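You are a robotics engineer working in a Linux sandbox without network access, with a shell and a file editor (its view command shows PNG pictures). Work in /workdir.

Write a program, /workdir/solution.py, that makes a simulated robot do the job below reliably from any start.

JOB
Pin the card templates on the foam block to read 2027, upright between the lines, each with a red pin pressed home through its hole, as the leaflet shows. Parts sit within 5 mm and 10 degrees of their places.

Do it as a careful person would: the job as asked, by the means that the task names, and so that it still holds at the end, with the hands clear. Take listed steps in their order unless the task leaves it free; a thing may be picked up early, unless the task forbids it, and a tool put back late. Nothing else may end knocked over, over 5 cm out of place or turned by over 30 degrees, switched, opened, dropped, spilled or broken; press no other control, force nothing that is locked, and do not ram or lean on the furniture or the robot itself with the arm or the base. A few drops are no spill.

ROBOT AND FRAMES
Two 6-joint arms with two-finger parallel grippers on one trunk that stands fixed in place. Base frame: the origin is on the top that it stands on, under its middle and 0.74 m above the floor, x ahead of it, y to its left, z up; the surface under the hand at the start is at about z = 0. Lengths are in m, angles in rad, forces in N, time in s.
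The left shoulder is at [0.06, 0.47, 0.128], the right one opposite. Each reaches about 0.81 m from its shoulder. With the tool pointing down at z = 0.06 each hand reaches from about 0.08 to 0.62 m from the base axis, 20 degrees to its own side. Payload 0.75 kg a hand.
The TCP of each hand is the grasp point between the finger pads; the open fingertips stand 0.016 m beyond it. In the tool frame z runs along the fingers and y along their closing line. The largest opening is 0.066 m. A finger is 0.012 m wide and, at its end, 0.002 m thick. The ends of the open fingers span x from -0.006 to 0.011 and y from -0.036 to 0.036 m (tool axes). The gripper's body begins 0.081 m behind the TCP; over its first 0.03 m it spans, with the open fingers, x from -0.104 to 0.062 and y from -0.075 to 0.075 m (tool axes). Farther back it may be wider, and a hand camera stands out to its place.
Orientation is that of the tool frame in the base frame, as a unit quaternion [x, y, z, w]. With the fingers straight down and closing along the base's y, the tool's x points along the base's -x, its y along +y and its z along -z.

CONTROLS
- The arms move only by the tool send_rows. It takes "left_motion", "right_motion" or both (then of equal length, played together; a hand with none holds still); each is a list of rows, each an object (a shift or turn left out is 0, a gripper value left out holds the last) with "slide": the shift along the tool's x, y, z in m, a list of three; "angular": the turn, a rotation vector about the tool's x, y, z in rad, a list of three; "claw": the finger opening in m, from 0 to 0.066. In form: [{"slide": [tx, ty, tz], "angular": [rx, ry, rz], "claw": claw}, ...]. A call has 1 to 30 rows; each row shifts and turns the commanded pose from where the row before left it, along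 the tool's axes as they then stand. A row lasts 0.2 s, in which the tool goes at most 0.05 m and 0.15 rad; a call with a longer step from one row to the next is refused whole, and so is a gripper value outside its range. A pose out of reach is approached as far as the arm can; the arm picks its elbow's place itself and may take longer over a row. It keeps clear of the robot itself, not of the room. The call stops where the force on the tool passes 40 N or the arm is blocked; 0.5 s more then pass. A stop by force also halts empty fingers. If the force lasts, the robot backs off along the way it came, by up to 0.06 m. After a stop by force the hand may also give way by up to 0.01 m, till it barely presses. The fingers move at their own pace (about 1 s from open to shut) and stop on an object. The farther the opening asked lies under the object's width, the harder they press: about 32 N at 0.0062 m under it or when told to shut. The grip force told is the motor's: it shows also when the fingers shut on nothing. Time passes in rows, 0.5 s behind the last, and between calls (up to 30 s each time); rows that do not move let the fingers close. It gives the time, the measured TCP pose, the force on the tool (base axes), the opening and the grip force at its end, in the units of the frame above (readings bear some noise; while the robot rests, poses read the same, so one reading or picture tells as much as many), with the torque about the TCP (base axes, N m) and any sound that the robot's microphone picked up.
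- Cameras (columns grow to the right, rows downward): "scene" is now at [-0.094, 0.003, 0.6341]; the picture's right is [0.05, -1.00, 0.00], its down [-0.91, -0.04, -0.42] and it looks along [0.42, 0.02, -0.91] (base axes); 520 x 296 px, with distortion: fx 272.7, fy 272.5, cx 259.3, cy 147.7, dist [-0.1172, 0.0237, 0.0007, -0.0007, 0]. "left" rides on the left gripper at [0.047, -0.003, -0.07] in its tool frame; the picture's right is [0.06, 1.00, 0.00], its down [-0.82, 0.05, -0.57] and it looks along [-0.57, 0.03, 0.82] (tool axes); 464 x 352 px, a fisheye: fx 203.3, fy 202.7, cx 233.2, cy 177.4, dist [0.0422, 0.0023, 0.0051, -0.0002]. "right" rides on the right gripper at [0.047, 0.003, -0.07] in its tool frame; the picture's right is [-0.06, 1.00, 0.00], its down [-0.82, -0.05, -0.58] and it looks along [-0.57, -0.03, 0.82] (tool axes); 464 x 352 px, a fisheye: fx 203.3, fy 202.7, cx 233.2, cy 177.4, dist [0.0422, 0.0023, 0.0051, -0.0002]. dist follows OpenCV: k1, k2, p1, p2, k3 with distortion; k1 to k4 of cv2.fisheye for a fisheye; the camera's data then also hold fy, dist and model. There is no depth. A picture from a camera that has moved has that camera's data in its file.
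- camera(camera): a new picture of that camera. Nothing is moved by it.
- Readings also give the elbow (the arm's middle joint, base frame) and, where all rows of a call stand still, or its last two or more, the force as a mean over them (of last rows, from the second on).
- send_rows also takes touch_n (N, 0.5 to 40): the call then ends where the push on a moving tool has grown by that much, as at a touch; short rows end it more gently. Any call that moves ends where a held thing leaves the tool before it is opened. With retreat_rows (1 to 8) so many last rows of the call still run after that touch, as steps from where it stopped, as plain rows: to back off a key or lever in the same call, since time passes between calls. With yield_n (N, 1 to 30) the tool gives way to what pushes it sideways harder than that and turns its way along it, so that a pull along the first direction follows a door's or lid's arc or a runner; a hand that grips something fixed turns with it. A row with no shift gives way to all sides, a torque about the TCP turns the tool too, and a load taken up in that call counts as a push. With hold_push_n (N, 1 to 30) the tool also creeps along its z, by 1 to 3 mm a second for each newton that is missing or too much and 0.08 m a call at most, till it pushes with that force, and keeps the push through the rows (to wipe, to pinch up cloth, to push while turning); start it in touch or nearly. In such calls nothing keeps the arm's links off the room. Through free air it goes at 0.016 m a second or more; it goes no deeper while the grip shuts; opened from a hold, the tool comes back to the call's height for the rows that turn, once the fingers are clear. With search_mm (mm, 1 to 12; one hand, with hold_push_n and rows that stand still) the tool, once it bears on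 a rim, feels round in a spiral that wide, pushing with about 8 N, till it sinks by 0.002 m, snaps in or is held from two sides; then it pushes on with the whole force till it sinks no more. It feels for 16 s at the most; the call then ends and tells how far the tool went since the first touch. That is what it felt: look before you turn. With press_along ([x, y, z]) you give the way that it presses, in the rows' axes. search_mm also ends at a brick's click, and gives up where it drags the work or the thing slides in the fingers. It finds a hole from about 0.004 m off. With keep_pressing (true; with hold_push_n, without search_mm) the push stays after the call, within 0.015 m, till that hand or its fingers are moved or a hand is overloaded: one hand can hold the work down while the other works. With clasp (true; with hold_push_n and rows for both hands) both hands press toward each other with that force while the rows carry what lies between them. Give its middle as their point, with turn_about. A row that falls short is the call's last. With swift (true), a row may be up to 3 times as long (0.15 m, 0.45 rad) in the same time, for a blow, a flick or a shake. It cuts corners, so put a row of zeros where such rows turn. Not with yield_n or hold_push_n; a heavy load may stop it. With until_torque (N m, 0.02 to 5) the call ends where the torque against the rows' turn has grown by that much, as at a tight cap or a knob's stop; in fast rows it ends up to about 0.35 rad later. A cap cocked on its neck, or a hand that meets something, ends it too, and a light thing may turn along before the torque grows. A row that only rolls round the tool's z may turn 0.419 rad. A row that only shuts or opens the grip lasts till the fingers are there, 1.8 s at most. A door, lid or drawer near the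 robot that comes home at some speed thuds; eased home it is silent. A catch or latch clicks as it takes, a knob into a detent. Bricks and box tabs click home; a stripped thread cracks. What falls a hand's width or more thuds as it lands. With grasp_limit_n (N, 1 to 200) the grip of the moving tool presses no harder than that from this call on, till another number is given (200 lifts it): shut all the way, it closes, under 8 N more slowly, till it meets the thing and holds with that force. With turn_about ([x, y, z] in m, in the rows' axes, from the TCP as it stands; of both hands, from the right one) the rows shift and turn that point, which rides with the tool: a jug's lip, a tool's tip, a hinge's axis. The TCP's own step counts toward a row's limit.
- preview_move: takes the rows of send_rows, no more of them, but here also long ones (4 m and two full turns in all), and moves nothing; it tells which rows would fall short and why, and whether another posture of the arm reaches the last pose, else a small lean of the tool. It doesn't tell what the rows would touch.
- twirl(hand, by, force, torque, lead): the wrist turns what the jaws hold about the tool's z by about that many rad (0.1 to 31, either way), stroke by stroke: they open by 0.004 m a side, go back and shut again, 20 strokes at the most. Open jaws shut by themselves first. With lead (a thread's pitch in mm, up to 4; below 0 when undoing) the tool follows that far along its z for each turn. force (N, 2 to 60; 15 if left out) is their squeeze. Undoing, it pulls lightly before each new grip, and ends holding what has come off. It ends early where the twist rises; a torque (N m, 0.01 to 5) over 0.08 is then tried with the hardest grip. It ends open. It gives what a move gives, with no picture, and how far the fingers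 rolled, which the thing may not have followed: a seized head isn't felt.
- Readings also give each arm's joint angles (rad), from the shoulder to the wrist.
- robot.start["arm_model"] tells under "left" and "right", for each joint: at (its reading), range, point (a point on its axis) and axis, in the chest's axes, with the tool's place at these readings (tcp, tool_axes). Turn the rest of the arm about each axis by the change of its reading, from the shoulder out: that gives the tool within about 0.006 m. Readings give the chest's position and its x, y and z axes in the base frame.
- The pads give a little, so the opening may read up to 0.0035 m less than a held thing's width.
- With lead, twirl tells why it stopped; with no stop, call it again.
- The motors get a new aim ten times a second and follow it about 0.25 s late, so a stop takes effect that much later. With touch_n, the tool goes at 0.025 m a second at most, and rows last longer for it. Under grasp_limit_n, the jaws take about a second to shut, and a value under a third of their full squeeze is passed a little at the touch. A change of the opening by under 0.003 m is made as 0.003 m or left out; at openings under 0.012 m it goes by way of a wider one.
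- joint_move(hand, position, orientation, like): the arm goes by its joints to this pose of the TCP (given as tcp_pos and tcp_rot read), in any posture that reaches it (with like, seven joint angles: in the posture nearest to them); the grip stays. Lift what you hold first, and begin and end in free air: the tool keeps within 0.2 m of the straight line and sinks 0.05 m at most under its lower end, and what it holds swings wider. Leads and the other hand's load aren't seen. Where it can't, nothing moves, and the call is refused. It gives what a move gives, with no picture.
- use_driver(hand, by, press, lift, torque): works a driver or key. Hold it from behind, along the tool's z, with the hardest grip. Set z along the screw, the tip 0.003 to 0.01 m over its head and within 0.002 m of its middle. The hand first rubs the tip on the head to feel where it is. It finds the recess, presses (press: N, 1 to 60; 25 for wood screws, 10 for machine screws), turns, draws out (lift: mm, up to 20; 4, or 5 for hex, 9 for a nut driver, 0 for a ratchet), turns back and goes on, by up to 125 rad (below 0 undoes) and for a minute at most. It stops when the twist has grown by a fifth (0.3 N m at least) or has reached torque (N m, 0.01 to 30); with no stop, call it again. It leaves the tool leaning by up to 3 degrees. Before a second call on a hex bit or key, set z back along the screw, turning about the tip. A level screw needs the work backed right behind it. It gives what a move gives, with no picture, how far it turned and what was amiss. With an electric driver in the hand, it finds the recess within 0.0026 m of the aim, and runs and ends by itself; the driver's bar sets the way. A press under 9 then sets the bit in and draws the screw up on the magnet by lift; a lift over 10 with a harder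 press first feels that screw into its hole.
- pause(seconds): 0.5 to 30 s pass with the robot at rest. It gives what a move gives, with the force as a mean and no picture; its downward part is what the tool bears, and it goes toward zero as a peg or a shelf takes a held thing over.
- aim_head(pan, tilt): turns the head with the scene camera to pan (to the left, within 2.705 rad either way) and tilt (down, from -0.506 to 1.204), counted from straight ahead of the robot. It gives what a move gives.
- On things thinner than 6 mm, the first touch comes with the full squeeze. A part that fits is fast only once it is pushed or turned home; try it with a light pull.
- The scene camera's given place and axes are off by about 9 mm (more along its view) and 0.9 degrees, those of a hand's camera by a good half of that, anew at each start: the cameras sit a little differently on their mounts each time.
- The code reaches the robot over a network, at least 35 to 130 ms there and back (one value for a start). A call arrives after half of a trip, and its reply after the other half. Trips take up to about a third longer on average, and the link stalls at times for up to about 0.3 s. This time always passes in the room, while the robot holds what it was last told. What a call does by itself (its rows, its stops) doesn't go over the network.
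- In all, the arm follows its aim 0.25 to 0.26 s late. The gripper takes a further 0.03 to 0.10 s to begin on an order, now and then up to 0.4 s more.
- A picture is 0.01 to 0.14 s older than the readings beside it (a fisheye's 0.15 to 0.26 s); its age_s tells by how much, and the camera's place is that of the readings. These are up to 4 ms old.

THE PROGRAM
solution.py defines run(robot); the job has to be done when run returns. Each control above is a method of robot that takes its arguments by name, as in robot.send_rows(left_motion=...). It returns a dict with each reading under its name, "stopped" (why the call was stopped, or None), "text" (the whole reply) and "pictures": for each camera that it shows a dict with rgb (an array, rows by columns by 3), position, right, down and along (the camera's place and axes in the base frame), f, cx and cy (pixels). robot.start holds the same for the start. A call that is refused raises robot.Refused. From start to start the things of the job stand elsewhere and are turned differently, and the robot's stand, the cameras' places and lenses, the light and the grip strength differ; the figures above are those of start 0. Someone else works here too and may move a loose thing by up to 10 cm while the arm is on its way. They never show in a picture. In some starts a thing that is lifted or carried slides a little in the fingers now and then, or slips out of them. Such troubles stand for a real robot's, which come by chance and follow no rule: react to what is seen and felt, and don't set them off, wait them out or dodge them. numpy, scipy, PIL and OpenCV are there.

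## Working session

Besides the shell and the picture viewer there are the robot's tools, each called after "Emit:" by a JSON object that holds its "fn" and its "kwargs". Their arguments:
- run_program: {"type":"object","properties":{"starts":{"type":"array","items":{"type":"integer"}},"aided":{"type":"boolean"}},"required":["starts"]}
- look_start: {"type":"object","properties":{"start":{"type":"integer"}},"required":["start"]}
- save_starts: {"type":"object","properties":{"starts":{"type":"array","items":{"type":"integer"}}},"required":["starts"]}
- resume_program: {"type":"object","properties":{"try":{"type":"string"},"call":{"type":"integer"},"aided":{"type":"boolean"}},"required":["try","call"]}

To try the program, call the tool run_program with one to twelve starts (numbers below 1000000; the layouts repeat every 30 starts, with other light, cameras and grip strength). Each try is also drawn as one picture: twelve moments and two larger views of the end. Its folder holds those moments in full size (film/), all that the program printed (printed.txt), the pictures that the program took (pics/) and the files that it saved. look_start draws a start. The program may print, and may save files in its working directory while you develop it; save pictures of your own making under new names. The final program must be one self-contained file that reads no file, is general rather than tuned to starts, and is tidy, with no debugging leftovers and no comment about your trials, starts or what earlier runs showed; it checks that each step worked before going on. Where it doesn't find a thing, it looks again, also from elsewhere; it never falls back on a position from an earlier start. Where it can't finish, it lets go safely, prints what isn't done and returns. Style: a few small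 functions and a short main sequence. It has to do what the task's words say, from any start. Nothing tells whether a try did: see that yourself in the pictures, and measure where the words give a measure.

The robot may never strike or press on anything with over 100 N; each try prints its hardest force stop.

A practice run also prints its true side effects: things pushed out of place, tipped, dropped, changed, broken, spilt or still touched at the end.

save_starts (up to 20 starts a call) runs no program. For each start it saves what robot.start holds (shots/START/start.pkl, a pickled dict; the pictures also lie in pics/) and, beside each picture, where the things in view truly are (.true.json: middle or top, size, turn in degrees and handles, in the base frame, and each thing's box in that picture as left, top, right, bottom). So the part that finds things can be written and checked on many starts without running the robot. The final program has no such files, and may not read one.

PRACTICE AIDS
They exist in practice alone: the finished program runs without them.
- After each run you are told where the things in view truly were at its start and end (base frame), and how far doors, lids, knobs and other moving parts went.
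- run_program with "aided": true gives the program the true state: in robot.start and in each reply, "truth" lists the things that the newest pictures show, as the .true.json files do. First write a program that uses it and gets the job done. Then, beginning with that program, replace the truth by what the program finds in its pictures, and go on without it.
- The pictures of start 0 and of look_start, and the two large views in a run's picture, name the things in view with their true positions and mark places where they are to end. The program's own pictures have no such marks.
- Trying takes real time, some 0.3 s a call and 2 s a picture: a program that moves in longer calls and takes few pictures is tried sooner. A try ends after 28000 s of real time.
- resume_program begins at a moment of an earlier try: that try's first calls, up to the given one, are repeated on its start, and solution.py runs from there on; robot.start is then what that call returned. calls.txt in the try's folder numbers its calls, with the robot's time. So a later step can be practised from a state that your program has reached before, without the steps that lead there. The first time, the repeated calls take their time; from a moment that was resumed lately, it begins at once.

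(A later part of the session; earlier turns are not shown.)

```bash
cd /workdir && for f in src/p1* src/p2* src/p3*; do echo "#### $f"; cat $f; done
```

```text
#### src/p1_geom.py
"""Pin the card digits 2027 on the ruled foam block.

The left hand lays each card over its hole, the right hand presses a pin
through it. Things are measured by fitting their outlines to the pictures; the
same fits tell how far each arm truly is from its readings.

Lengths are in mm. A pose is a 4x4 matrix; a twist is a turn (rad) and a shift.
"""
from contextlib import suppress
from itertools import islice, product

import cv2
import numpy as np
from scipy.linalg import block_diag
from scipy.ndimage import grey_closing, map_coordinates
from scipy.spatial.transform import Rotation

DEG = np.pi / 180
UP = np.array([0.0, 0.0, 1.0])


class Trouble(Exception):
    """A step that did not work."""


# ---------------------------------------------------------------- poses

def frame(position=(0, 0, 0), turn=(0, 0, 0)):
    pose = np.eye(4)
    pose[:3, :3] = cv2.Rodrigues(np.array(turn, float))[0]
    pose[:3, 3] = position
    return pose


def yawed(position, yaw):
    return frame(position, UP * yaw)


def placed(pose, points):
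    return np.asarray(points, float) @ pose[:3, :3].T + pose[:3, 3]


def inverse(pose):
    return np.linalg.inv(pose)


def shifted(pose, shift):
    return frame(shift) @ pose


def raised(pose, height):
    return shifted(pose, UP * height)


def twisted(pose, twist):
    """The pose turned about its own origin and shifted, both in base axes."""
    return frame(pose[:3, 3] + twist[3:], twist[:3]) @ frame(-pose[:3, 3]) @ pose


def twist_between(start, end):
    turn = Rotation.from_matrix(end[:3, :3] @ start[:3, :3].T).as_rotvec()
    return np.r_[turn, end[:3, 3] - start[:3, 3]]


def yaw_of(pose):
    return np.arctan2(pose[1, 0], pose[0, 0])


def tilt_of(pose):
    return np.arccos(np.clip(pose[2, 2], -1, 1))


def distance(one, other):
    """How far apart two points are, seen from above."""
    return np.hypot(*(one[:2] - other[:2]))


def unit(vectors):
    return vectors / (np.linalg.norm(vectors, axis=-1, keepdims=True) + 1e-12)


def spread(tilt, yaw, side, height):
    """The covariance of a pose that is unsure by so many degrees and mm."""
    return np.diag([tilt * DEG, tilt * DEG, yaw * DEG, side, side, height]) ** 2


def rotated(options, turns):
    return [*options[turns % len(options):], *options[:turns % len(options)]]


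def lattice(half, step):
    """The points of a grid round the origin, the nearest first."""
    axes = [np.arange(-h, h + 0.01, s) for h, s in zip(half, step)]
    points = np.stack(np.meshgrid(*axes), -1).reshape(-1, len(axes))
    return points[np.argsort(np.linalg.norm(points, axis=1), kind="stable")]
#### src/p2_shapes.py


# ---------------------------------------------------------------- the kit

BOARD_Z, REST_Z, RAIL_Z, FOAM_Z = 11.0, 18.0, 28.0, 53.0
RESTS = list(product((114, 10), (182, 258)))
LEAFLET_STEPS = [(220, 100), (250, 180), (280, 270)]
BOXES = [(62, 0, 135, 300, BOARD_Z), (0, 0, 52, 147, RAIL_Z), (0, 0, 42, 132, FOAM_Z),
         (22, -228, 13, 54, RAIL_Z), *[(x, y, 23, 10, REST_Z) for x, y in RESTS],
         *[(front + 100, 0, 100, 240, height) for front, height in LEAFLET_STEPS]]
HOLES = np.array([[-6, 94.5, 0], [22, 31.5, 0], [-6, -31.5, 0], [0, -99.5, 0]])
SLOTS = np.array([[0, 94.5, 0], [0, 31.5, 0], [0, -31.5, 0], [0, -94.5, 0]])


def line_points(start, end, count):
    """Points along a straight edge, each with the edge's direction."""
    start, end = np.array(start, float), np.array(end, float)
    points = start + np.linspace(0.08, 0.92, count)[:, None] * (end - start)
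    return np.c_[points, np.tile(unit(end - start), (count, 1))]


def ring_points(centre, radius, count):
    angle = np.arange(count) * 2 * np.pi / count
    out = np.c_[np.cos(angle), np.sin(angle), 0 * angle]
    return np.c_[centre + radius * out, np.cross(UP, out)]


def outward(edges, eye):
    """Points and normals of edges that run anticlockwise round a thing, as seen from the eye."""
    return edges[:, :3], unit(np.cross(edges[:, :3] - eye, edges[:, 3:]))


class Shape:
    """A thing with an outline; colour() gives an image in which it is brighter than its ground.

    It is sought in cells of GRAIN mm; dark things narrower than CLUTTER cells may lie on it.
    """
    GRAIN, CLUTTER, RADIUS, HIDDEN_BY, LEANS = 1.0, 1, 40, ["fingers"], [(20, 27, 34), (10, 0)]

    def dark_lines(self, eye, reach):
        return np.zeros((0, 3)), np.zeros((0, 3))

    @staticmethod
    def merit(contrast, inside):
        """How much an edge looks like one of this thing."""
        return contrast


class Foam(Shape):
    """The block with the rings round some holes, from the middle of its top: x up the digits, y to the left."""
    HALF, TOP, RADIUS, GRAIN, CLUTTER = np.array([42.0, 132.0]), 0.0, 160, 3.0, 7
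    HIDDEN_BY, name = ["fingers", "load"], "block"

    def __init__(self, holes=()):
        x, y = self.HALF
        corners = [(x, -y, 0), (x, y, 0), (-x, y, 0), (-x, -y, 0), (x, -y, 0)]
        rim = [line_points(a, b, count) for a, b, count in zip(corners, corners[1:], (60, 30, 60, 30))]
        self.edges = np.vstack(rim + [ring_points(hole, 4.6, 24) * [1, 1, 1, -1, -1, -1] for hole in holes])
        self.lines = np.vstack([line_points((x, -145, 0), (x, 145, 0), 70) for x in (-30, 30)])

    def beyond(self, points):
        return (np.abs(points) - self.HALF).max(1)

    @staticmethod
    def colour(rgb):
        return rgb.min(axis=2)

    @staticmethod
    def merit(contrast, inside):
        return np.minimum(contrast, 40) * inside ** 4

    def outline(self, eye):
        return outward(self.edges, eye)

    def dark_lines(self, eye, reach):
        return outward(self.lines, eye) if reach <= NARROW else super().dark_lines(eye, reach)


class Card(Shape):
    """A digit, from the middle of its underside: a round-ended stroke along a path.

    A grip is a point, the heading along which the fingers stand, and the width between them.
    """
    TOP, STROKE, SQUEEZE, GRIP_HEIGHT = 2.0, 7.0, 10, -2.3

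    def __init__(self, name, path, hole, grips):
        self.name, self.path, self.hole, self.grips = name, np.array(path, float), np.array(hole), grips
        grid = np.stack(np.meshgrid(np.arange(-32, 32), np.arange(-26, 26)), -1).reshape(-1, 2) + 0.01
        away = self.from_path(grid)
        near = np.abs(np.linalg.norm(away, axis=1) - self.STROKE) < 0.4
        normals = unit(away[near])
        points = grid[near] - away[near] + self.STROKE * normals
        free = self.beyond(points + 2 * normals) > 1.7
        self.points, self.normals = (np.c_[a[free], np.zeros(free.sum())] for a in (points, normals))
        self.body = np.pad(grid[self.beyond(grid) < -2.5], ((0, 0), (0, 1)))

    def from_path(self, points):
        """The vector to each point from the nearest point of the stroke's middle line."""
        start, step = self.path[:-1], np.diff(self.path, axis=0)
        away = points[:, None] - start
        away -= np.clip((away * step).sum(2) / (step * step).sum(1), 0, 1)[..., None] * step
        return away[np.arange(len(points)), np.linalg.norm(away, axis=2).argmin(1)]

    def beyond(self, points):
        return np.linalg.norm(self.from_path(points), axis=1) - self.STROKE

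    @staticmethod
    def colour(rgb):
        return rgb[..., 0] - rgb[..., 2]

    def outline(self, eye):
        wall_shows = ((eye - self.points) * self.normals).sum(1) > 0
        points = self.points + np.where(wall_shows, 0.65, 1.0)[:, None] * self.TOP * UP
        return outward(np.c_[points, np.cross(UP, self.normals)], eye)


class Back(Card):
    """A digit that lies face down. It is best taken by the end of a stroke, the hand leaning far over that end."""
    LEANS = [(34, 27, 20)]

    def __init__(self, card, grips):
        super().__init__(f"overturned {card.name}", card.path * [1, -1], card.hole * [1, -1, 1], grips)


class Pin(Shape):
    """A push pin's head up to some height, from the pin's point, z toward the head."""
    PROFILE = np.array([[15.0, 6.2], [18.0, 6.2], [19.0, 4.9], [29.3, 4.9], [29.4, 6.5], [31.6, 6.5]])
    MIDDLE, SQUEEZE, HIDDEN_BY, name, points = 23.3, 200, [], "pin", np.zeros((1, 3))

    def __init__(self, height=np.inf):
        self.height = height

    def covers(self, eye, points):
        """Whether the sight lines through these points meet the head."""
        rays = points[:, None] + unit(points - eye)[:, None] * np.arange(-24, 24.1, 0.3)[:, None]
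        radius = np.interp(rays[..., 2], *self.PROFILE.T, left=-1, right=-1)
        return (np.hypot(rays[..., 0], rays[..., 1]) < radius).any(1)

    @staticmethod
    def flanks(eye, radius, low, high):
        swing = np.arccos(min(radius / (np.hypot(*eye[:2]) + 1e-9), 1))
        feet = [placed(yawed(0, np.arctan2(eye[1], eye[0]) + turn), [radius, 0, 0]) for turn in (swing, -swing)]
        return np.vstack([line_points(foot + UP * a, foot + UP * b, int(high - low))
                          for foot, (a, b) in zip(feet, [(low, high), (high, low)])])

    @staticmethod
    def colour(rgb):
        return rgb[..., 0] - 1.5 * rgb[..., 1]

    def outline(self, eye):
        edges = [ring_points(UP * height, radius, 40) for height, radius in self.PROFILE[[0, 1, 4, 5]]]
        edges += [self.flanks(eye, radius, low, high)
                  for (low, radius), (high, _) in self.PROFILE.reshape(3, 2, 2)]
        points, normals = outward(np.vstack(edges), eye)
        ahead, behind = (self.covers(eye, points + step * normals) for step in (0.35, -0.35))
        normals[ahead] *= -1
        keep = (ahead != behind) & ~self.covers(eye, points + 1.2 * normals) & (points[:, 2] <= self.height)
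        return points[keep], normals[keep]


class Needle(Pin):
    """The part of a pin's needle that shows past the head."""

    @staticmethod
    def colour(rgb):
        return -rgb[..., 0]

    def outline(self, eye):
        edges = np.vstack([self.flanks(eye, 0.95, low, low + 10.5) for low in (3, 3.5)])
        return outward(edges[~self.covers(eye, edges[:, :3] + UP)], eye)


class LyingPin(Pin):
    """A pin on its side, from the ground under the middle of its head, x toward its point."""
    AXIS = frame((Pin.MIDDLE, 0, 6.35), (0, -90 * DEG, 0))
    GRIP_HEIGHT, grips, points = 1.0, [((0, 0), 0, 12)], np.array([[8.0, 0, 0], [-8, 0, 0]])

    def outline(self, eye):
        points, normals = super().outline(placed(inverse(self.AXIS), eye))
        return placed(self.AXIS, points), normals @ self.AXIS[:3, :3].T


class Fingers(Shape):
    """The fingers in the tool frame, as the hand's camera sees them."""
    BORDER = np.array([[32, 90, -75], [25, 35, -44], [18, 20, -27], [12.2, 7.7, 0.4], [8.84, 0.53, 16.8],
                       [-0.87, 0, 15.6], [-7.6, 1.74, -4.25], [-22, 3, -48], [-30, 4, -100], [-30, 90, -120]])
    HIDDEN_BY, name = [], "pair of fingertips"

    def __init__(self, opening):
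        self.borders = [(self.BORDER + [0, opening / 2, 0]) * [1, side, 1] for side in (1, -1)]
        self.edges = np.vstack([line_points(a, b, count) for c in (self.borders[0][3:7], self.borders[1][6:2:-1])
                                for a, b, count in zip(c, c[1:], (14, 8, 14))])

    @staticmethod
    def colour(rgb):
        return -np.minimum(rgb.max(axis=2), 150)

    def outline(self, eye):
        return outward(self.edges, eye)


ROUND = np.linspace(0, 2 * np.pi, 41)
TWO = Card("2", [(13, 15), (19.4, 10.7), (21.8, 7.1), (22.6, -0.4), (20.8, -9.4), (17.5, -13.6),
                 (12.5, -15), (7.1, -13.4), (-22, 16), (-22, -16)], (-6, 0, 0),
           [((12.7, 0), 0, 44), ((0, 0), 90, 58.6), ((-1, -5.2), -45, 14), ((22.4, 1.5), 90, 14), ((-22, -14), 90, 14)])
NOUGHT = Card("0", np.c_[22 * np.cos(ROUND), 15.4 * np.sin(ROUND)], (22, 0, 0),
              [((0, 0), 0, 44.8), ((0, 0), 90, 58), ((12.6, 12.6), -26, 14), ((12.6, -12.6), 26, 14),
               ((-22, 0), 90, 14), ((-12.6, 12.6), 26, 14), ((-12.6, -12.6), -26, 14)])
SEVEN = Card("7", [(22, 16), (22, -16), (-22, 6)], (0, -5, 0),
             [((22, 0), 0, 46), ((22, 11), 90, 14), ((-4, -3), -26.6, 14), ((-15, 2.5), -26.6, 14)])
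DIGITS = [TWO, NOUGHT, TWO, SEVEN]
FACES = {TWO: [TWO, Back(TWO, [((-22, 14), 90, 14), ((22.4, -1.5), 90, 14), ((-1, 5.2), 45, 14)])],
         SEVEN: [SEVEN, Back(SEVEN, [((22, -11), -90, 14), ((-15, -2.5), 206.6, 14)])], NOUGHT: [NOUGHT]}
FOAM, PIN, FLANGE, NEEDLE, LYING_PIN = Foam(), Pin(), Pin(18), Needle(), LyingPin()
#### src/p3_view.py


# ---------------------------------------------------------------- pictures

FINE, COARSE, NARROW = (4, 2.5, 1.5, 1.5), (9, 6, 4, 2.5, 2, 1.5), 4
KNOWN = spread(0.001, 0.001, 0.01, 0.01)


def sample(image, pixels):
    return map_coordinates(image, [pixels[..., 1], pixels[..., 0]], order=1, cval=np.nan)


def picture_pose(picture):
    axes = np.array([picture["right"], picture["down"], picture["along"]], float).T
    return frame(1000 * np.array(picture["position"]), Rotation.from_matrix(axes).as_rotvec())


def shifts(half, step):
    """Level twists on a grid, from which to start a fit."""
    return np.pad(lattice(half, (step, step)), ((0, 0), (3, 1)))


def find_edges(shape, image, pixels, across, is_line, reach):
    """How far outward of each pixel the edge or dark line lies, whether one should show, and whether it does.

    The thin lines need not show: a bright light washes them out. A wide search ignores them.
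    """
    steps = np.arange(-reach - 2.5, reach + 2.6, 0.5)
    cut = sample(image, pixels[:, None] + steps[:, None] * unit(across)[:, None])
    if reach > NARROW:
        cut = np.where(np.isnan(cut), np.nan, grey_closing(np.nan_to_num(cut), (1, 9)))
    edge = (cut[:, 1:-7] + cut[:, 2:-6] + cut[:, 3:-5] - cut[:, 5:-3] - cut[:, 6:-2] - cut[:, 7:-1]) / 3
    sides = cut[:, :-8], cut[:, 8:]
    line = (sides[0] + sides[1]) / 2 - cut[:, 4:-4]
    steps, response = steps[4:-4], np.where(is_line[:, None], line, edge)
    rows, merit = np.arange(len(pixels)), shape.merit(response, sides[0])
    peak = (response >= np.roll(response, 1, 1)) & (response >= np.roll(response, -1, 1))
    best = np.nan_to_num(merit * (0.01 + peak) * (1 - 0.3 * (steps / reach) ** 2))[:, 1:-1].argmax(1) + 1
    a, b, c = (response[rows, best + i] for i in (-1, 0, 1))
    offset = steps[best] + 0.5 * np.clip((c - a) / np.maximum(2 * (2 * b - a - c), 1e-6), -1, 1)
    seen, merit = np.isfinite(offset), merit[rows, best]
    strong = np.percentile(merit[seen & ~is_line], 85) if (seen & ~is_line).any() else 0
    even = np.abs(sides[0] - sides[1])[rows, best] < 0.8 * b
    found = seen & np.where(is_line, even & (b > 8), (merit > 0.3 * strong) & (b > 12))
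    return np.nan_to_num(offset), np.where(is_line, found, seen), found


class Head:
    """The scene camera: its given pose, and what is known of the error in that."""

    def __init__(self, picture):
        self.given = picture_pose(picture)
        self.error, self.cov = np.zeros(6), spread(1, 1, 9, 15)

    def camera(self, error):
        return twisted(self.given, error), np.eye(6)


class View:
    """A picture, with the head or arm that carries its camera."""

    def __init__(self, picture, owner):
        self.lens, self.owner, self.rgb, self.masks = picture, owner, picture["rgb"].astype("float32"), {}

    @property
    def camera(self):
        return self.owner.camera(self.owner.error)[0]

    def hide_fingers(self, borders, camera):
        """Leave out what lies within these borders or outside the lens's circle."""
        mask = np.ones(self.rgb.shape[:2], "uint8")
        cv2.circle(mask, (int(self.lens["cx"]), int(self.lens["cy"])), mask.shape[1] // 2 - 5, 0, -1)
        for border in borders:
            points = np.linspace(border, np.roll(border, -1, 0), 8, axis=1).reshape(-1, 3)
            cv2.fillPoly(mask, [self.pixels(points, camera).round().astype("int32")], 1)
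        self.masks["fingers"] = cv2.dilate(mask, np.ones((3, 3)))

    def hide_load(self, points, camera):
        self.masks["load"] = np.zeros(self.rgb.shape[:2], "uint8")
        for pixel in self.pixels(points, camera).round().astype(int).tolist():
            cv2.circle(self.masks["load"], pixel, 7, 1, -1)

    def image(self, shape):
        return np.where(sum(self.masks.get(name, 0) for name in shape.HIDDEN_BY), np.nan, shape.colour(self.rgb))

    def pixels(self, points, camera=None):
        x, y, z = np.moveaxis(placed(inverse(self.camera if camera is None else camera), points), -1, 0)
        k, radius = self.lens["dist"], np.hypot(x, y) + 1e-9
        if self.lens["model"] == "fisheye":
            angle = np.arctan2(radius, z)
            scale = angle * np.polyval([*k[::-1], 1], np.minimum(angle ** 2, 2)) / radius
            u, v = x * scale, y * scale
        else:
            x, y = x / z, y / z
            r2 = np.minimum(x * x + y * y, 2)
            scale = np.polyval([k[4], k[1], k[0], 1], r2)
            u = x * scale + 2 * k[2] * x * y + k[3] * (r2 + 2 * x * x)
            v = y * scale + 2 * k[3] * x * y + k[2] * (r2 + 2 * y * y)
        return np.stack([self.lens["f"] * u + self.lens["cx"], self.lens["fy"] * v + self.lens["cy"]], -1)

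    def square_on(self, image, plane, half, step=1.0):
        """The image redrawn on the x-y plane of a pose, with each cell's place in that plane."""
        x, y = np.meshgrid(*(np.arange(-h, h + 0.1, step) for h in half), indexing="ij")
        places = np.stack([x, y, 0 * x], -1)
        return np.nan_to_num(sample(image, self.pixels(placed(plane, places)))), places

    def behind(self, points, height):
        """The places at this height that show where the points do."""
        rays = points - self.camera[:3, 3]
        return points + rays * (height - points[..., 2:]) / rays[..., 2:]

    def trace(self, shape, pose, camera, reach):
        """The shape as it would show: points, normals, which are lines, pixels, pixels per mm outward."""
        eye = placed(inverse(pose), camera[:3, 3])
        edges, lines = shape.outline(eye), shape.dark_lines(eye, reach)
        points, normals = (np.vstack(part) for part in zip(edges, lines))
        points, normals = placed(pose, points), normals @ pose[:3, :3].T
        pixels = self.pixels(points, camera)
        across = 10 * (self.pixels(points + 0.1 * normals, camera) - pixels)
        return points, normals, np.arange(len(points)) >= len(edges[0]), pixels, across

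    def settle(self, shape, guess, prior, change, reaches, held):
        """Draw an outline onto the edges near it; change holds the twist, the camera's error and the blur."""
        image = self.image(shape)
        for reach in reaches:
            pose = twisted(guess, change[:6])
            camera, basis = self.owner.camera(self.owner.error + change[6:-1])
            points, normals, is_line, pixels, across = self.trace(shape, pose, camera, reach)
            offset, seen, found = find_edges(shape, image, pixels, across, is_line, reach)
            by_pose, by_camera = (np.c_[np.cross(points - origin[:3, 3], normals), normals]
                                  * np.linalg.norm(across, axis=1)[:, None] for origin in (pose, camera))
            slope = np.c_[by_pose, -by_camera @ basis * (not held), ~is_line]
            wanted = offset + slope[:, :-1] @ change[:-1]
            for scale in np.linspace(0.6, 0.2, 5) * reach:
                weight = found / (1 + ((wanted - slope @ change) / scale) ** 2) / (0.35 * reach) ** 2
                information = prior + slope.T @ (slope * weight[:, None])
                change = np.linalg.solve(information, slope.T @ (weight * wanted))
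        matched, surprise = (found & (np.abs(wanted - slope @ change) < 0.7)).sum(), change @ prior @ change
        match = matched / max(seen.sum(), len(seen) / 5, 12) * (surprise < 60)
        return matched - surprise / 2, match, change, information

    def fit(self, shape, guess, doubt, reaches=FINE, starts=np.zeros((1, 6)), least=0.5, held=False):
        """Fit a shape's outline and return its pose, or None if too little of it is there.

        The camera's error is refined in the same go, unless the thing moves with the camera.
        """
        owner = self.owner
        prior = np.linalg.inv(block_diag(doubt, owner.cov, [[0.2 ** 2]]))
        tries = [self.settle(shape, guess, prior, np.pad(start, (0, len(prior) - 6)), reaches, held)
                 for start in starts]
        _, self.match, change, information = max(tries, key=lambda result: result[0])
        if self.match < least:
            return None
        cov = np.linalg.inv(information)
        self.doubt, owner.cov, owner.error = cov[:6, :6], cov[6:-1, 6:-1], owner.error + change[6:-1]
        return twisted(guess, change[:6])

    def expect(self, shape, *where, **options):
        """Fit a shape that has to be there."""
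        pose = self.fit(shape, *where, **options)
        if pose is None:
            raise Trouble(f"the {shape.name} is not seen where it should be")
        return pose

    def slide(self, shape, guess, moves):
        """The guess, moved to where the shape's outline has the most contrast."""
        image = self.image(shape)
        points, _, _, _, across = self.trace(shape, guess, self.camera, np.inf)
        pixels, step = self.pixels(points + moves[:, None]), 2.5 * unit(across)
        contrast = np.nan_to_num(sample(image, pixels - step) - sample(image, pixels + step))
        return shifted(guess, moves[np.clip(contrast, -50, 50).mean(1).argmax()])
```

```bash
cd /workdir && for f in src/p4* src/p5* src/p6*; do echo "#### $f"; cat $f; done
```

```text
#### src/p4_arm.py


# ---------------------------------------------------------------- the arms

JOINTS = [0, 1, 3, 4, 5, 6]
DEAD_BAND = np.array([4.5, 10, 4.5, 0, 0, 0]) / 1000
STIFFNESS = np.array([100, 230, 190, 90, 90, 15]) * 1000.0
WAIST_LIMIT = 76.5 * DEG
JOINT_ERROR = np.array([1.2, 1.5, 1.5, 2.5, 2.5, 2.5]) * DEG
FINGERTIP = np.array([8.8, 0, 16.5])
TRAVEL_Z = 100.0


def tool_at(tip, heading, lean):
    """The tool with its fingertips at tip, its camera toward heading and leaning that way (degrees)."""
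    turn = frame(turn=(0, lean * DEG, 0)) @ frame(turn=(np.pi, 0, 0))
    return yawed(tip, heading * DEG) @ turn @ frame(-FINGERTIP)


def tip_of(tool):
    return placed(tool, FINGERTIP)


def tips_of(tool, opening):
    return placed(tool, FINGERTIP + [[0, opening / 2, 0], [0, -opening / 2, 0]])


def rows_between(start, end):
    """The fewest rows that lead from one pose to the other."""
    step = twist_between(np.eye(4), inverse(start) @ end)
    count = int(max(np.linalg.norm(step[:3]) / 0.145, np.linalg.norm(step[3:]) / 48)) + 1
    turn, shift = step[:3] / count, step[3:] / count / 1000
    return [{"slide": placed(frame(turn=-i * turn), shift).tolist(), "angular": turn.tolist()}
            for i in range(count)]


class Arm:
    """One arm: its kinematics, its friction, the error in its readings, and what it holds."""

    def __init__(self, robot, side):
        self.robot, self.side, self.reply = robot, side, robot.start
        self.sign = 1 if side == "left" else -1
        model, chest = robot.start["arm_model"][side], np.array(robot.start["chest position"])
        self.zero, self.limits = np.array(model["at"])[JOINTS], np.array(model["range"])[JOINTS]
        self.pivots = 1000 * (np.array(model["point"])[JOINTS] + chest)
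        self.axes = unit(np.array(model["axis"])[JOINTS])
        self.tool = frame(1000 * (model["tcp"] + chest),
                          Rotation.from_matrix(np.transpose(model["tool_axes"])).as_rotvec())
        self.joints = self.aim = self.read_joints()
        self.heading = np.zeros(6)
        self.mount = inverse(self.read_pose()) @ picture_pose(robot.start["pictures"][side])
        self.load, self.held, self.width = None, None, 0
        self.calibrated = self.snapped = False
        self.forget()

    def forget(self):
        self.error, self.cov = np.zeros(9), np.diag(np.r_[JOINT_ERROR, 15, 15, 4] ** 2)
        self.looked_from = self.joints

    def read(self, name):
        return np.array(self.reply[f"{self.side}_{name}"])

    def read_pose(self):
        return frame(1000 * self.read("tcp_pos"), Rotation.from_quat(self.read("tcp_rot")).as_rotvec())

    def read_joints(self):
        """The joint angles, refined by the pose reading unless the arm is stretched too straight for that."""
        angles = self.read("joint angles")[JOINTS]
        with suppress(Trouble):
            return self.solve(self.read_pose(), angles)
        return angles

    @property
    def opening(self):
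        return 1000 * float(self.read("opening"))

    def forward(self, joints, end=np.eye(4)):
        """The pose of something fixed to the tool, and its twist for each joint's turn."""
        chain, axes, pivots = np.eye(4), [], []
        for axis, pivot, angle in zip(self.axes, self.pivots, joints - self.zero):
            axes.append(chain[:3, :3] @ axis)
            pivots.append(placed(chain, pivot))
            chain = chain @ frame(pivot, axis * angle) @ frame(-pivot)
        pose = chain @ self.tool @ end
        return pose, np.c_[axes, np.cross(axes, pose[:3, 3] - pivots)].T

    def solve(self, goal, joints):
        scale = np.r_[200, 200, 200, 1, 1, 1]
        for _ in range(40):
            pose, slope = self.forward(joints)
            miss, slope = twist_between(pose, goal) * scale, slope * scale[:, None]
            if np.abs(miss).max() < 0.005:
                return joints
            step = np.linalg.solve(slope.T @ slope + np.eye(6), slope.T @ miss)
            joints = joints + step / max(1, 2 * np.abs(step).max())
        raise Trouble(f"the {self.side} hand cannot reach there")

    def joints_for(self, goal):
        """The readings at which the tool truly has this pose, with the elbow up."""
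        wrist = placed(goal, [0, 0, -200]) - self.pivots[1]
        waist = np.arctan2(-self.sign * wrist[1], wrist[0])
        roll = waist + self.sign * np.arctan2(-goal[0, 1], goal[1, 1])
        seed = np.array([waist, 0.3, 1.1, 0, 1.7, (roll + np.pi) % (2 * np.pi) - np.pi])
        return self.solve(shifted(goal, -self.error[6:]), seed) - self.error[:6]

    def room(self, goal):
        """How many mm the wrist is then from the limits of its reach; below 0 if beyond them."""
        try:
            joints = self.joints_for(goal)
        except Trouble:
            return -100
        wrist = placed(self.forward(joints)[0], [0, 0, -200]) - self.pivots[1]
        stops = np.minimum(joints - self.limits[:, 0], self.limits[:, 1] - joints).min()
        return min(600 - np.linalg.norm(wrist), (WAIST_LIMIT - joints[0]) * np.hypot(*wrist[:2]), 200 * stops)

    def camera(self, error):
        pose, slope = self.forward(self.joints + error[:6], self.mount)
        return shifted(pose, error[6:]), np.c_[slope, np.eye(6)[:, 3:]]

    def pose_at(self, joints):
        return shifted(self.forward(joints + self.error[:6])[0], self.error[6:])

    @property
    def pose(self):
        return self.pose_at(self.joints)

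    def look(self):
        moved = np.abs(self.joints - self.looked_from)
        drift = 0.002 + 0.02 * np.minimum(moved + 0.3 * moved.max(), 0.8)
        self.cov, self.looked_from = self.cov + np.diag(np.r_[drift, 0, 0, 0] ** 2), self.joints
        view = View(self.robot.camera(camera=self.side)["pictures"][self.side], self)
        view.hide_fingers(Fingers(self.opening).borders, self.mount)
        if isinstance(self.load, Card):
            view.hide_load(placed(self.held, self.load.points), self.mount)
        return view

    def calibrate(self, views):
        """Learn where the camera truly sits on the hand, from the fingertips against the brightest ground."""
        view, shape = views[-1], Fingers(self.opening)
        view.rgb = np.max([other.rgb for other in views], 0)
        guess = view.slide(shape, self.pose, lattice((24, 24, 28), (1.2, 1.2, 2)) @ view.camera[:3, :3].T)
        seen = view.expect(shape, guess, spread(0.3, 0.3, 5, 5), (3, 2, 1.5, 1.5), held=True)
        self.mount, self.calibrated = inverse(seen) @ self.pose @ self.mount, True

    def send(self, aims, claw=None, **options):
        """Play the rows that lead through these joint aims."""
        poses = [self.forward(aim)[0] for aim in [self.aim, *aims]]
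        rows = [row for start, end in zip(poses, poses[1:]) for row in rows_between(start, end)]
        if claw is not None:
            rows[0]["claw"] = claw / 1000
        for first in range(0, len(rows), 30):
            self.reply = self.robot.send_rows(**{f"{self.side}_motion": rows[first:first + 30]}, **options)
            self.snapped |= "snap" in self.reply["text"]
            if self.reply["stopped"]:
                break
        self.joints, self.aim = self.read_joints(), aims[-1]
        if self.reply["stopped"] or "short by" in self.reply["text"]:
            self.aim, self.heading = self.joints, np.zeros(6)
            reason = self.reply["stopped"] or f"the {self.side} hand fell short of its aim"
            if self.load and "left the tool" in reason:
                self.release()
            raise Trouble(reason)

    def drive(self, way, speed, claw=None, still=2, bend=lambda joints: joints):
        """Turn the joints by this much, first taking up the friction of those that turn back."""
        span = twist_between(self.forward(self.joints)[0], self.forward(self.joints + way)[0])
        count = int(max(np.linalg.norm(span[3:]), 320 * np.linalg.norm(way)) / speed) + 1
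        heading = np.where(np.abs(way) > 0.002, np.sign(way), self.heading)
        lead, self.heading = self.aim - self.joints + (heading - self.heading) * DEAD_BAND, heading
        aims = [bend(self.joints + way * (i + 1) / count) + lead for i in range(count)]
        self.send(aims + aims[-1:] * still, claw)

    def move(self, goal, speed=10, claw=None):
        self.drive(self.joints_for(goal) - self.joints, speed, claw)

    def slide(self, shift, speed, still=2):
        goal = shifted(self.forward(self.joints)[0], shift)
        self.drive(self.solve(goal, self.joints) - self.joints, speed, still=still)

    def aloft(self, joints):
        """These joints, with the shoulder raised so far that the fingertips pass over everything."""
        lack = max(TRAVEL_Z - tip_of(self.pose_at(joints))[2], 0)
        return joints + np.eye(6)[1] * lack / self.forward(joints, frame(FINGERTIP))[1][5, 1]

    def travel(self, goal, claw=None):
        """Rise, and go above the goal without dipping on the way."""
        lack = TRAVEL_Z - tip_of(self.pose)[2]
        if lack > 8:
            self.slide(UP * min(lack, 40), 20, still=0)
        if lack > 48:
            self.drive(self.aloft(self.joints) - self.joints, 30, still=0)
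        end = self.joints_for(raised(goal, np.clip(TRAVEL_Z - tip_of(goal)[2], 0, 40)))
        self.drive(self.aloft(end) - self.joints, 35, claw, bend=self.aloft)

    def slope(self, up=UP):
        """A way up along which no big joint has to turn back on coming down, nor the fingers move sideways."""
        outward = unit((placed(self.pose, [0, 0, -200]) - self.pivots[1]) * [1, 1, 0])
        ways = [up + 0.15 * (outward + side * np.cross(UP, outward)) for side in (1, -1)]
        return min(ways, key=lambda way: abs(way @ self.pose[:3, 1]))

    def descend(self, point, target, heights, up=UP):
        """Bring a point of the tool down toward the target by stages, correcting at each."""
        for height in heights:
            self.slide(target + height * self.slope(up) - placed(self.pose, point), 3, still=1)
            if (placed(self.pose, point) - target) @ up > height + 4.5 and self.read("ft_force") @ up > 12:
                raise Trouble(f"something is in the {self.side} hand's way")

    def press(self, force, line, sag):
        """Push straight down with this force, on the upright line through a pose of the readings."""
        depth = self.forward(self.joints)[0][2, 3] - line[2, 3]
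        joints = self.solve(shifted(line, UP * depth), self.joints)
        aim = joints + sag - force * self.forward(joints)[1][5] / STIFFNESS
        self.send([self.aim + (aim - self.aim) * part for part in (0.25, 0.5, 0.75, 1, 1)])

    def grip(self, shape, pose, width):
        self.load, self.held, self.width, self.snapped = shape, inverse(self.pose) @ pose, width, False
        self.send([self.aim] * 2, 0, grasp_limit_n=shape.SQUEEZE)
        self.check_grip()

    def check_grip(self):
        if abs(self.opening - self.width) > 4:
            self.release()
            raise Trouble(f"the {self.side} hand has no proper hold")

    def release(self):
        """Open the fingers a little and rise clear."""
        self.load = None
        self.send([self.aim] * 2, min(max(self.width + 6, 22), 66), grasp_limit_n=200)
        self.slide(UP * 28, 6)

    def lowest(self):
        """The height of the lowest point of the load and the fingertips."""
        load = placed(self.pose @ self.held, self.load.points)
        return np.vstack([load, tips_of(self.pose, self.width)])[:, 2].min()
#### src/p5_find.py


# ---------------------------------------------------------------- finding things

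def likely_poses(view, shape, plane, half, yaws, least=0.55):
    """Where a flat shape may lie on a patch of a plane: (likeness, pose), best first."""
    step, radius = shape.GRAIN, shape.RADIUS // shape.GRAIN * shape.GRAIN
    image, places = view.square_on(view.image(shape), plane @ frame(UP * shape.TOP), np.add(half, radius), step)
    image, cells = grey_closing(image, shape.CLUTTER), int(radius / step)
    grid = np.stack(np.mgrid[-cells:cells + 1, -cells:cells + 1], -1) * step
    beyond = shape.beyond(grid.reshape(-1, 2)).reshape(grid.shape[:2]).astype("float32") / step
    scores = []
    for yaw in yaws:
        turn = cv2.getRotationMatrix2D((cells, cells), yaw / DEG, 1)
        turned = cv2.warpAffine(beyond, turn, beyond.shape, borderValue=99)
        scores.append(cv2.matchTemplate(image, np.clip(0.5 - turned / 2, 0, 1), cv2.TM_CCOEFF_NORMED,
                                        mask=(turned < 6).astype("float32")))
    scores = np.nan_to_num(scores, posinf=0)
    best = scores.max(0)
    peaks = np.argwhere((best == cv2.dilate(best, np.ones((25, 25)))) & (best > least))
    found = [(best[i, j], plane @ yawed(places[i + cells, j + cells], yaws[scores[:, i, j].argmax()]))
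             for i, j in peaks]
    return sorted(found, key=lambda item: -item[0])


def red_spots(view, centre, half):
    """The places, level with centre, of red patches of about a pin's size."""
    image, places = view.square_on(view.rgb[..., 0] - 1.7 * view.rgb[..., 1], frame(centre), half)
    count, labels, stats, _ = cv2.connectedComponentsWithStats((image > 20).astype("uint8"))
    return [centre + places[labels == i].mean(0) for i in range(1, count) if 40 < stats[i, cv2.CC_STAT_AREA] < 900]


def find_foam(views):
    for view in views:
        for _, guess in likely_poses(view, FOAM, frame((200, 0, FOAM_Z)), (150, 220), np.arange(-45, 46, 5) * DEG):
            pose = view.fit(FOAM, guess, spread(0.01, 3, 10, 0.01), FINE, shifts((5, 5), 5), least=0.6)
            if pose is not None:
                return pose
    raise Trouble("the block is not in sight")
#### src/p6_bench.py


# ---------------------------------------------------------------- the bench

PINNED_Z = 72.0
SPARE_PLACES = [yawed((100, y, BOARD_Z - FOAM_Z), yaw * DEG)
                for yaw in (0, 45, -45, 90, -90, 120, -120, 180) for y in (0, 60, -60, 110)]
HOUSINGS = np.vstack([lattice((15, 24, 0), (10, 8, 1)) + (50, 0, -53),
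                      lattice((80, 75, 0), (16, 15, 1)) + (-22, 0, -81),
                      lattice((35, 35, 35), (35, 35, 35)) + (0, 0, -200)])


def hand_points(opening):
    """Points on the outside of the fingers, the camera, the gripper's body and the wrist."""
    fingers = [np.linspace(border[1:7], border[2:8], 4).reshape(-1, 3) for border in Fingers(opening).borders]
    return np.vstack([*fingers, HOUSINGS])


def at_least(tool, height):
    return raised(tool, max(height - tip_of(tool)[2], 0))


class Bench:
    """The robot at its work: where the block is, what is in the way, and how far the job is."""

    def __init__(self, robot):
        self.robot, self.foam, self.pierced = robot, None, False
        self.pinned, self.setbacks, self.misses, self.emptied = 0, 0, [], []
        self.left, self.right = self.arms = Arm(robot, "left"), Arm(robot, "right")

    @property
    def card(self):
        return DIGITS[self.pinned]

    @property
    def slot(self):
        return self.foam @ frame(SLOTS[self.pinned])

    @property
    def pinned_cards(self):
        return [(card, self.foam @ frame(slot)) for card, slot in zip(DIGITS, SLOTS[:self.pinned])]

    @property
    def hole(self):
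        return placed(self.foam, HOLES[self.pinned])

    @property
    def spare_places(self):
        """Poses on the free part of the board, between the block and the leaflet."""
        return [self.foam @ place for place in SPARE_PLACES]

    @property
    def rest_places(self):
        """Poses for the next card on the rests that have been emptied, its top jutting out toward the right hand."""
        rests = [self.foam @ yawed((*rest, REST_Z - FOAM_Z), -90 * DEG) for rest in RESTS]
        return [rest @ frame((3.5, 0, 0) - self.card.body.mean(0)) for rest in rests
                if any(distance(rest[:3, 3], place) < 20 for place in self.emptied)]

    def ground(self, points, pins=False):
        """The height of the kit under each point."""
        boxes = np.array(BOXES + [(x, y, 8, 8, PINNED_Z) for x, y, _ in HOLES[:self.pinned * pins]])
        away = placed(inverse(self.foam), points)[..., None, :2] - boxes[:, :2]
        return ((np.abs(away) < boxes[:, 2:4]).all(-1) * boxes[:, 4]).max(-1)

    def resting(self, view, point, height):
        """The place on the ground above which a point of that height shows like this one."""
        for level in (FOAM_Z, RAIL_Z, REST_Z, BOARD_Z, 0):
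            place = view.behind(point, level + height) - UP * height
            if self.ground(place) >= level:
                return place

    def leeway(self, tool, *openings):
        """How far the fingertips are above the kit."""
        tips = np.vstack([tips_of(tool, opening) for opening in openings])
        return (tips[:, 2] - self.ground(tips)).min()

    def clearance(self, tool, opening):
        """By how much the hand clears the kit; only the fingertips may bear on it."""
        points = hand_points(opening)
        needed = np.clip((FINGERTIP[2] - points[:, 2]) / 3 - 5, -5, 4)
        points = placed(tool, points)
        return (points[:, 2] - self.ground(points, pins=True) - needed).min()

    def suited(self, ways):
        """The ways, (arm, tool pose, ...), that are clear and in easy reach; failing that, those that barely are."""
        for room, slack in ((15, 0), (3, 4)):
            found = False
            for way in ways:
                arm, tools, opening = way[:3]
                if all(self.clearance(tool, opening) > -slack
                       and arm.room(tool) > room and arm.room(raised(tool, 40)) > room for tool in tools):
                    found = True
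                    yield way
            if found:
                return

    def choose(self, ways, purpose):
        for way in self.suited(ways):
            return way
        raise Trouble(f"no hand can get to {purpose}")

    def missed(self, tool):
        """How often a grip like this one has just failed."""
        return sum(distance(tip_of(tool), tip_of(other)) < 8 and tool[:3, 1] @ other[:3, 1] > 0.95
                   for other in self.misses)

    def free_arms(self, point):
        """The empty hands, that on the point's side first."""
        return [arm for arm in self.arms[::1 if point[1] > -60 else -1] if arm.load is None]

    def send_in(self, arm, goal, claw=None):
        """Travel with one hand while the other keeps out of the way."""
        self.park(self.right if arm is self.left else self.left)
        arm.travel(goal, claw)

    def needle_is_in(self, arm):
        point = placed(arm.pose, arm.held[:3, 3])
        return arm.load is PIN and point[2] < self.ground(point) - 2 and point[2] > RAIL_Z

    def park(self, arm):
        """Take the hand aside; it keeps only a pin that is ready to go in."""
        if arm.load and self.needle_is_in(arm):
            arm.release()
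        if arm.load not in (None, PIN):
            rests = self.rest_places if arm.load is self.card else []
            self.set_down(arm, rotated(rests + self.spare_places, self.setbacks // 2))
        goal = tool_at((250, 340 * arm.sign, 170), 0, 0)
        if np.linalg.norm(tip_of(arm.pose) - tip_of(goal)) > 35:
            arm.travel(goal, None if arm.load else 66)

    def set_down(self, arm, places):
        """Lay the load down at the first of these poses that the hand gets to; a touch ends the way down."""
        ways = [(arm, [place @ inverse(arm.held)], arm.width, place[2, 3]) for place in places]
        _, (tool,), _, level = self.choose(ways, "a free place")
        arm.travel(tool)
        with suppress(Trouble):
            arm.move(raised(tool, 30))
            arm.descend(FINGERTIP, tip_of(arm.pose) + UP * (level - 1 - arm.lowest()), (8, 0))
        arm.release()

    def scenes(self):
        """Pictures by the head camera with the hands aside, straight ahead first."""
        for pan, tilt in ((0, 1.05), (0.4, 1.15), (-0.4, 1.15)):
            for arm in self.arms:
                self.park(arm)
            self.robot.aim_head(pan=pan, tilt=tilt)
            picture = self.robot.camera(camera="scene")["pictures"]["scene"]
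            yield View(picture, Head(picture))

    def views(self):
        """Pictures of the board for as long as more are asked for: by the head, then by the hands."""
        for view in self.scenes():
            view.fit(FOAM, self.foam, KNOWN, FINE, shifts((8, 8), 8))
            yield view
        for x, y in product((100, -10), (0, 200, -200)):
            view = self.look_at(placed(self.foam, (x, y, 40)))
            if view is not None:
                yield view

    def sight(self, arm):
        """A picture by the hand, with the arm's error corrected by the block in it."""
        view = arm.look()
        view.expect(FOAM, self.foam, KNOWN, (14, *COARSE[:4]), shifts((10, 10), 10))
        lengthwise = np.outer(np.arange(-10, 11, 2), np.r_[0, 0, 0, self.foam[:3, 1]])
        view.fit(Foam(HOLES[self.pinned + 1:]), self.foam, KNOWN, COARSE[3:], lengthwise)
        return view

    def look_at(self, point):
        """A close picture of a place, or None if no hand gets above it."""
        ways = [(arm, [at_least(tool_at(point + UP * 33, heading * arm.sign, lean), height)], 66)
                for height, arm, lean, heading in product((60, 85), self.free_arms(point), (20, 32), (20, 0, 50, 80))]
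        try:
            arm, (tool,), _ = self.choose(ways, "a look")
            self.send_in(arm, raised(tool, 12), 66)
            arm.move(raised(tool, 12), 15)
        except Trouble:
            return None
        return self.sight(arm) if self.ground(point) == FOAM_Z else arm.look()

    def calibrate(self, arm, posts):
        """Show the hand's camera its fingertips against the white block, from each of these poses."""
        views = [View(self.robot.start["pictures"][arm.side], arm)]
        for post in posts:
            self.send_in(arm, post)
            views.append(arm.look())
        arm.calibrate(views)

    def orient(self):
        """Find the block, and let each arm learn from it how far its readings are off."""
        self.foam = find_foam(self.scenes())
        for arm in (self.right, self.left):
            arm.forget()
            post = self.foam @ tool_at((50 - 15 * (self.setbacks % 3), 110 * arm.sign, 70), 20 * arm.sign, 10)
            if arm.calibrated:
                self.send_in(arm, post)
            else:
                self.calibrate(arm, [self.foam @ tool_at((55, 80 * arm.sign, 50), 35 * arm.sign, 15), post])
            arm.look().expect(FOAM, self.foam, KNOWN, (14, *COARSE), shifts((45, 45), 15), least=0.75)
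```

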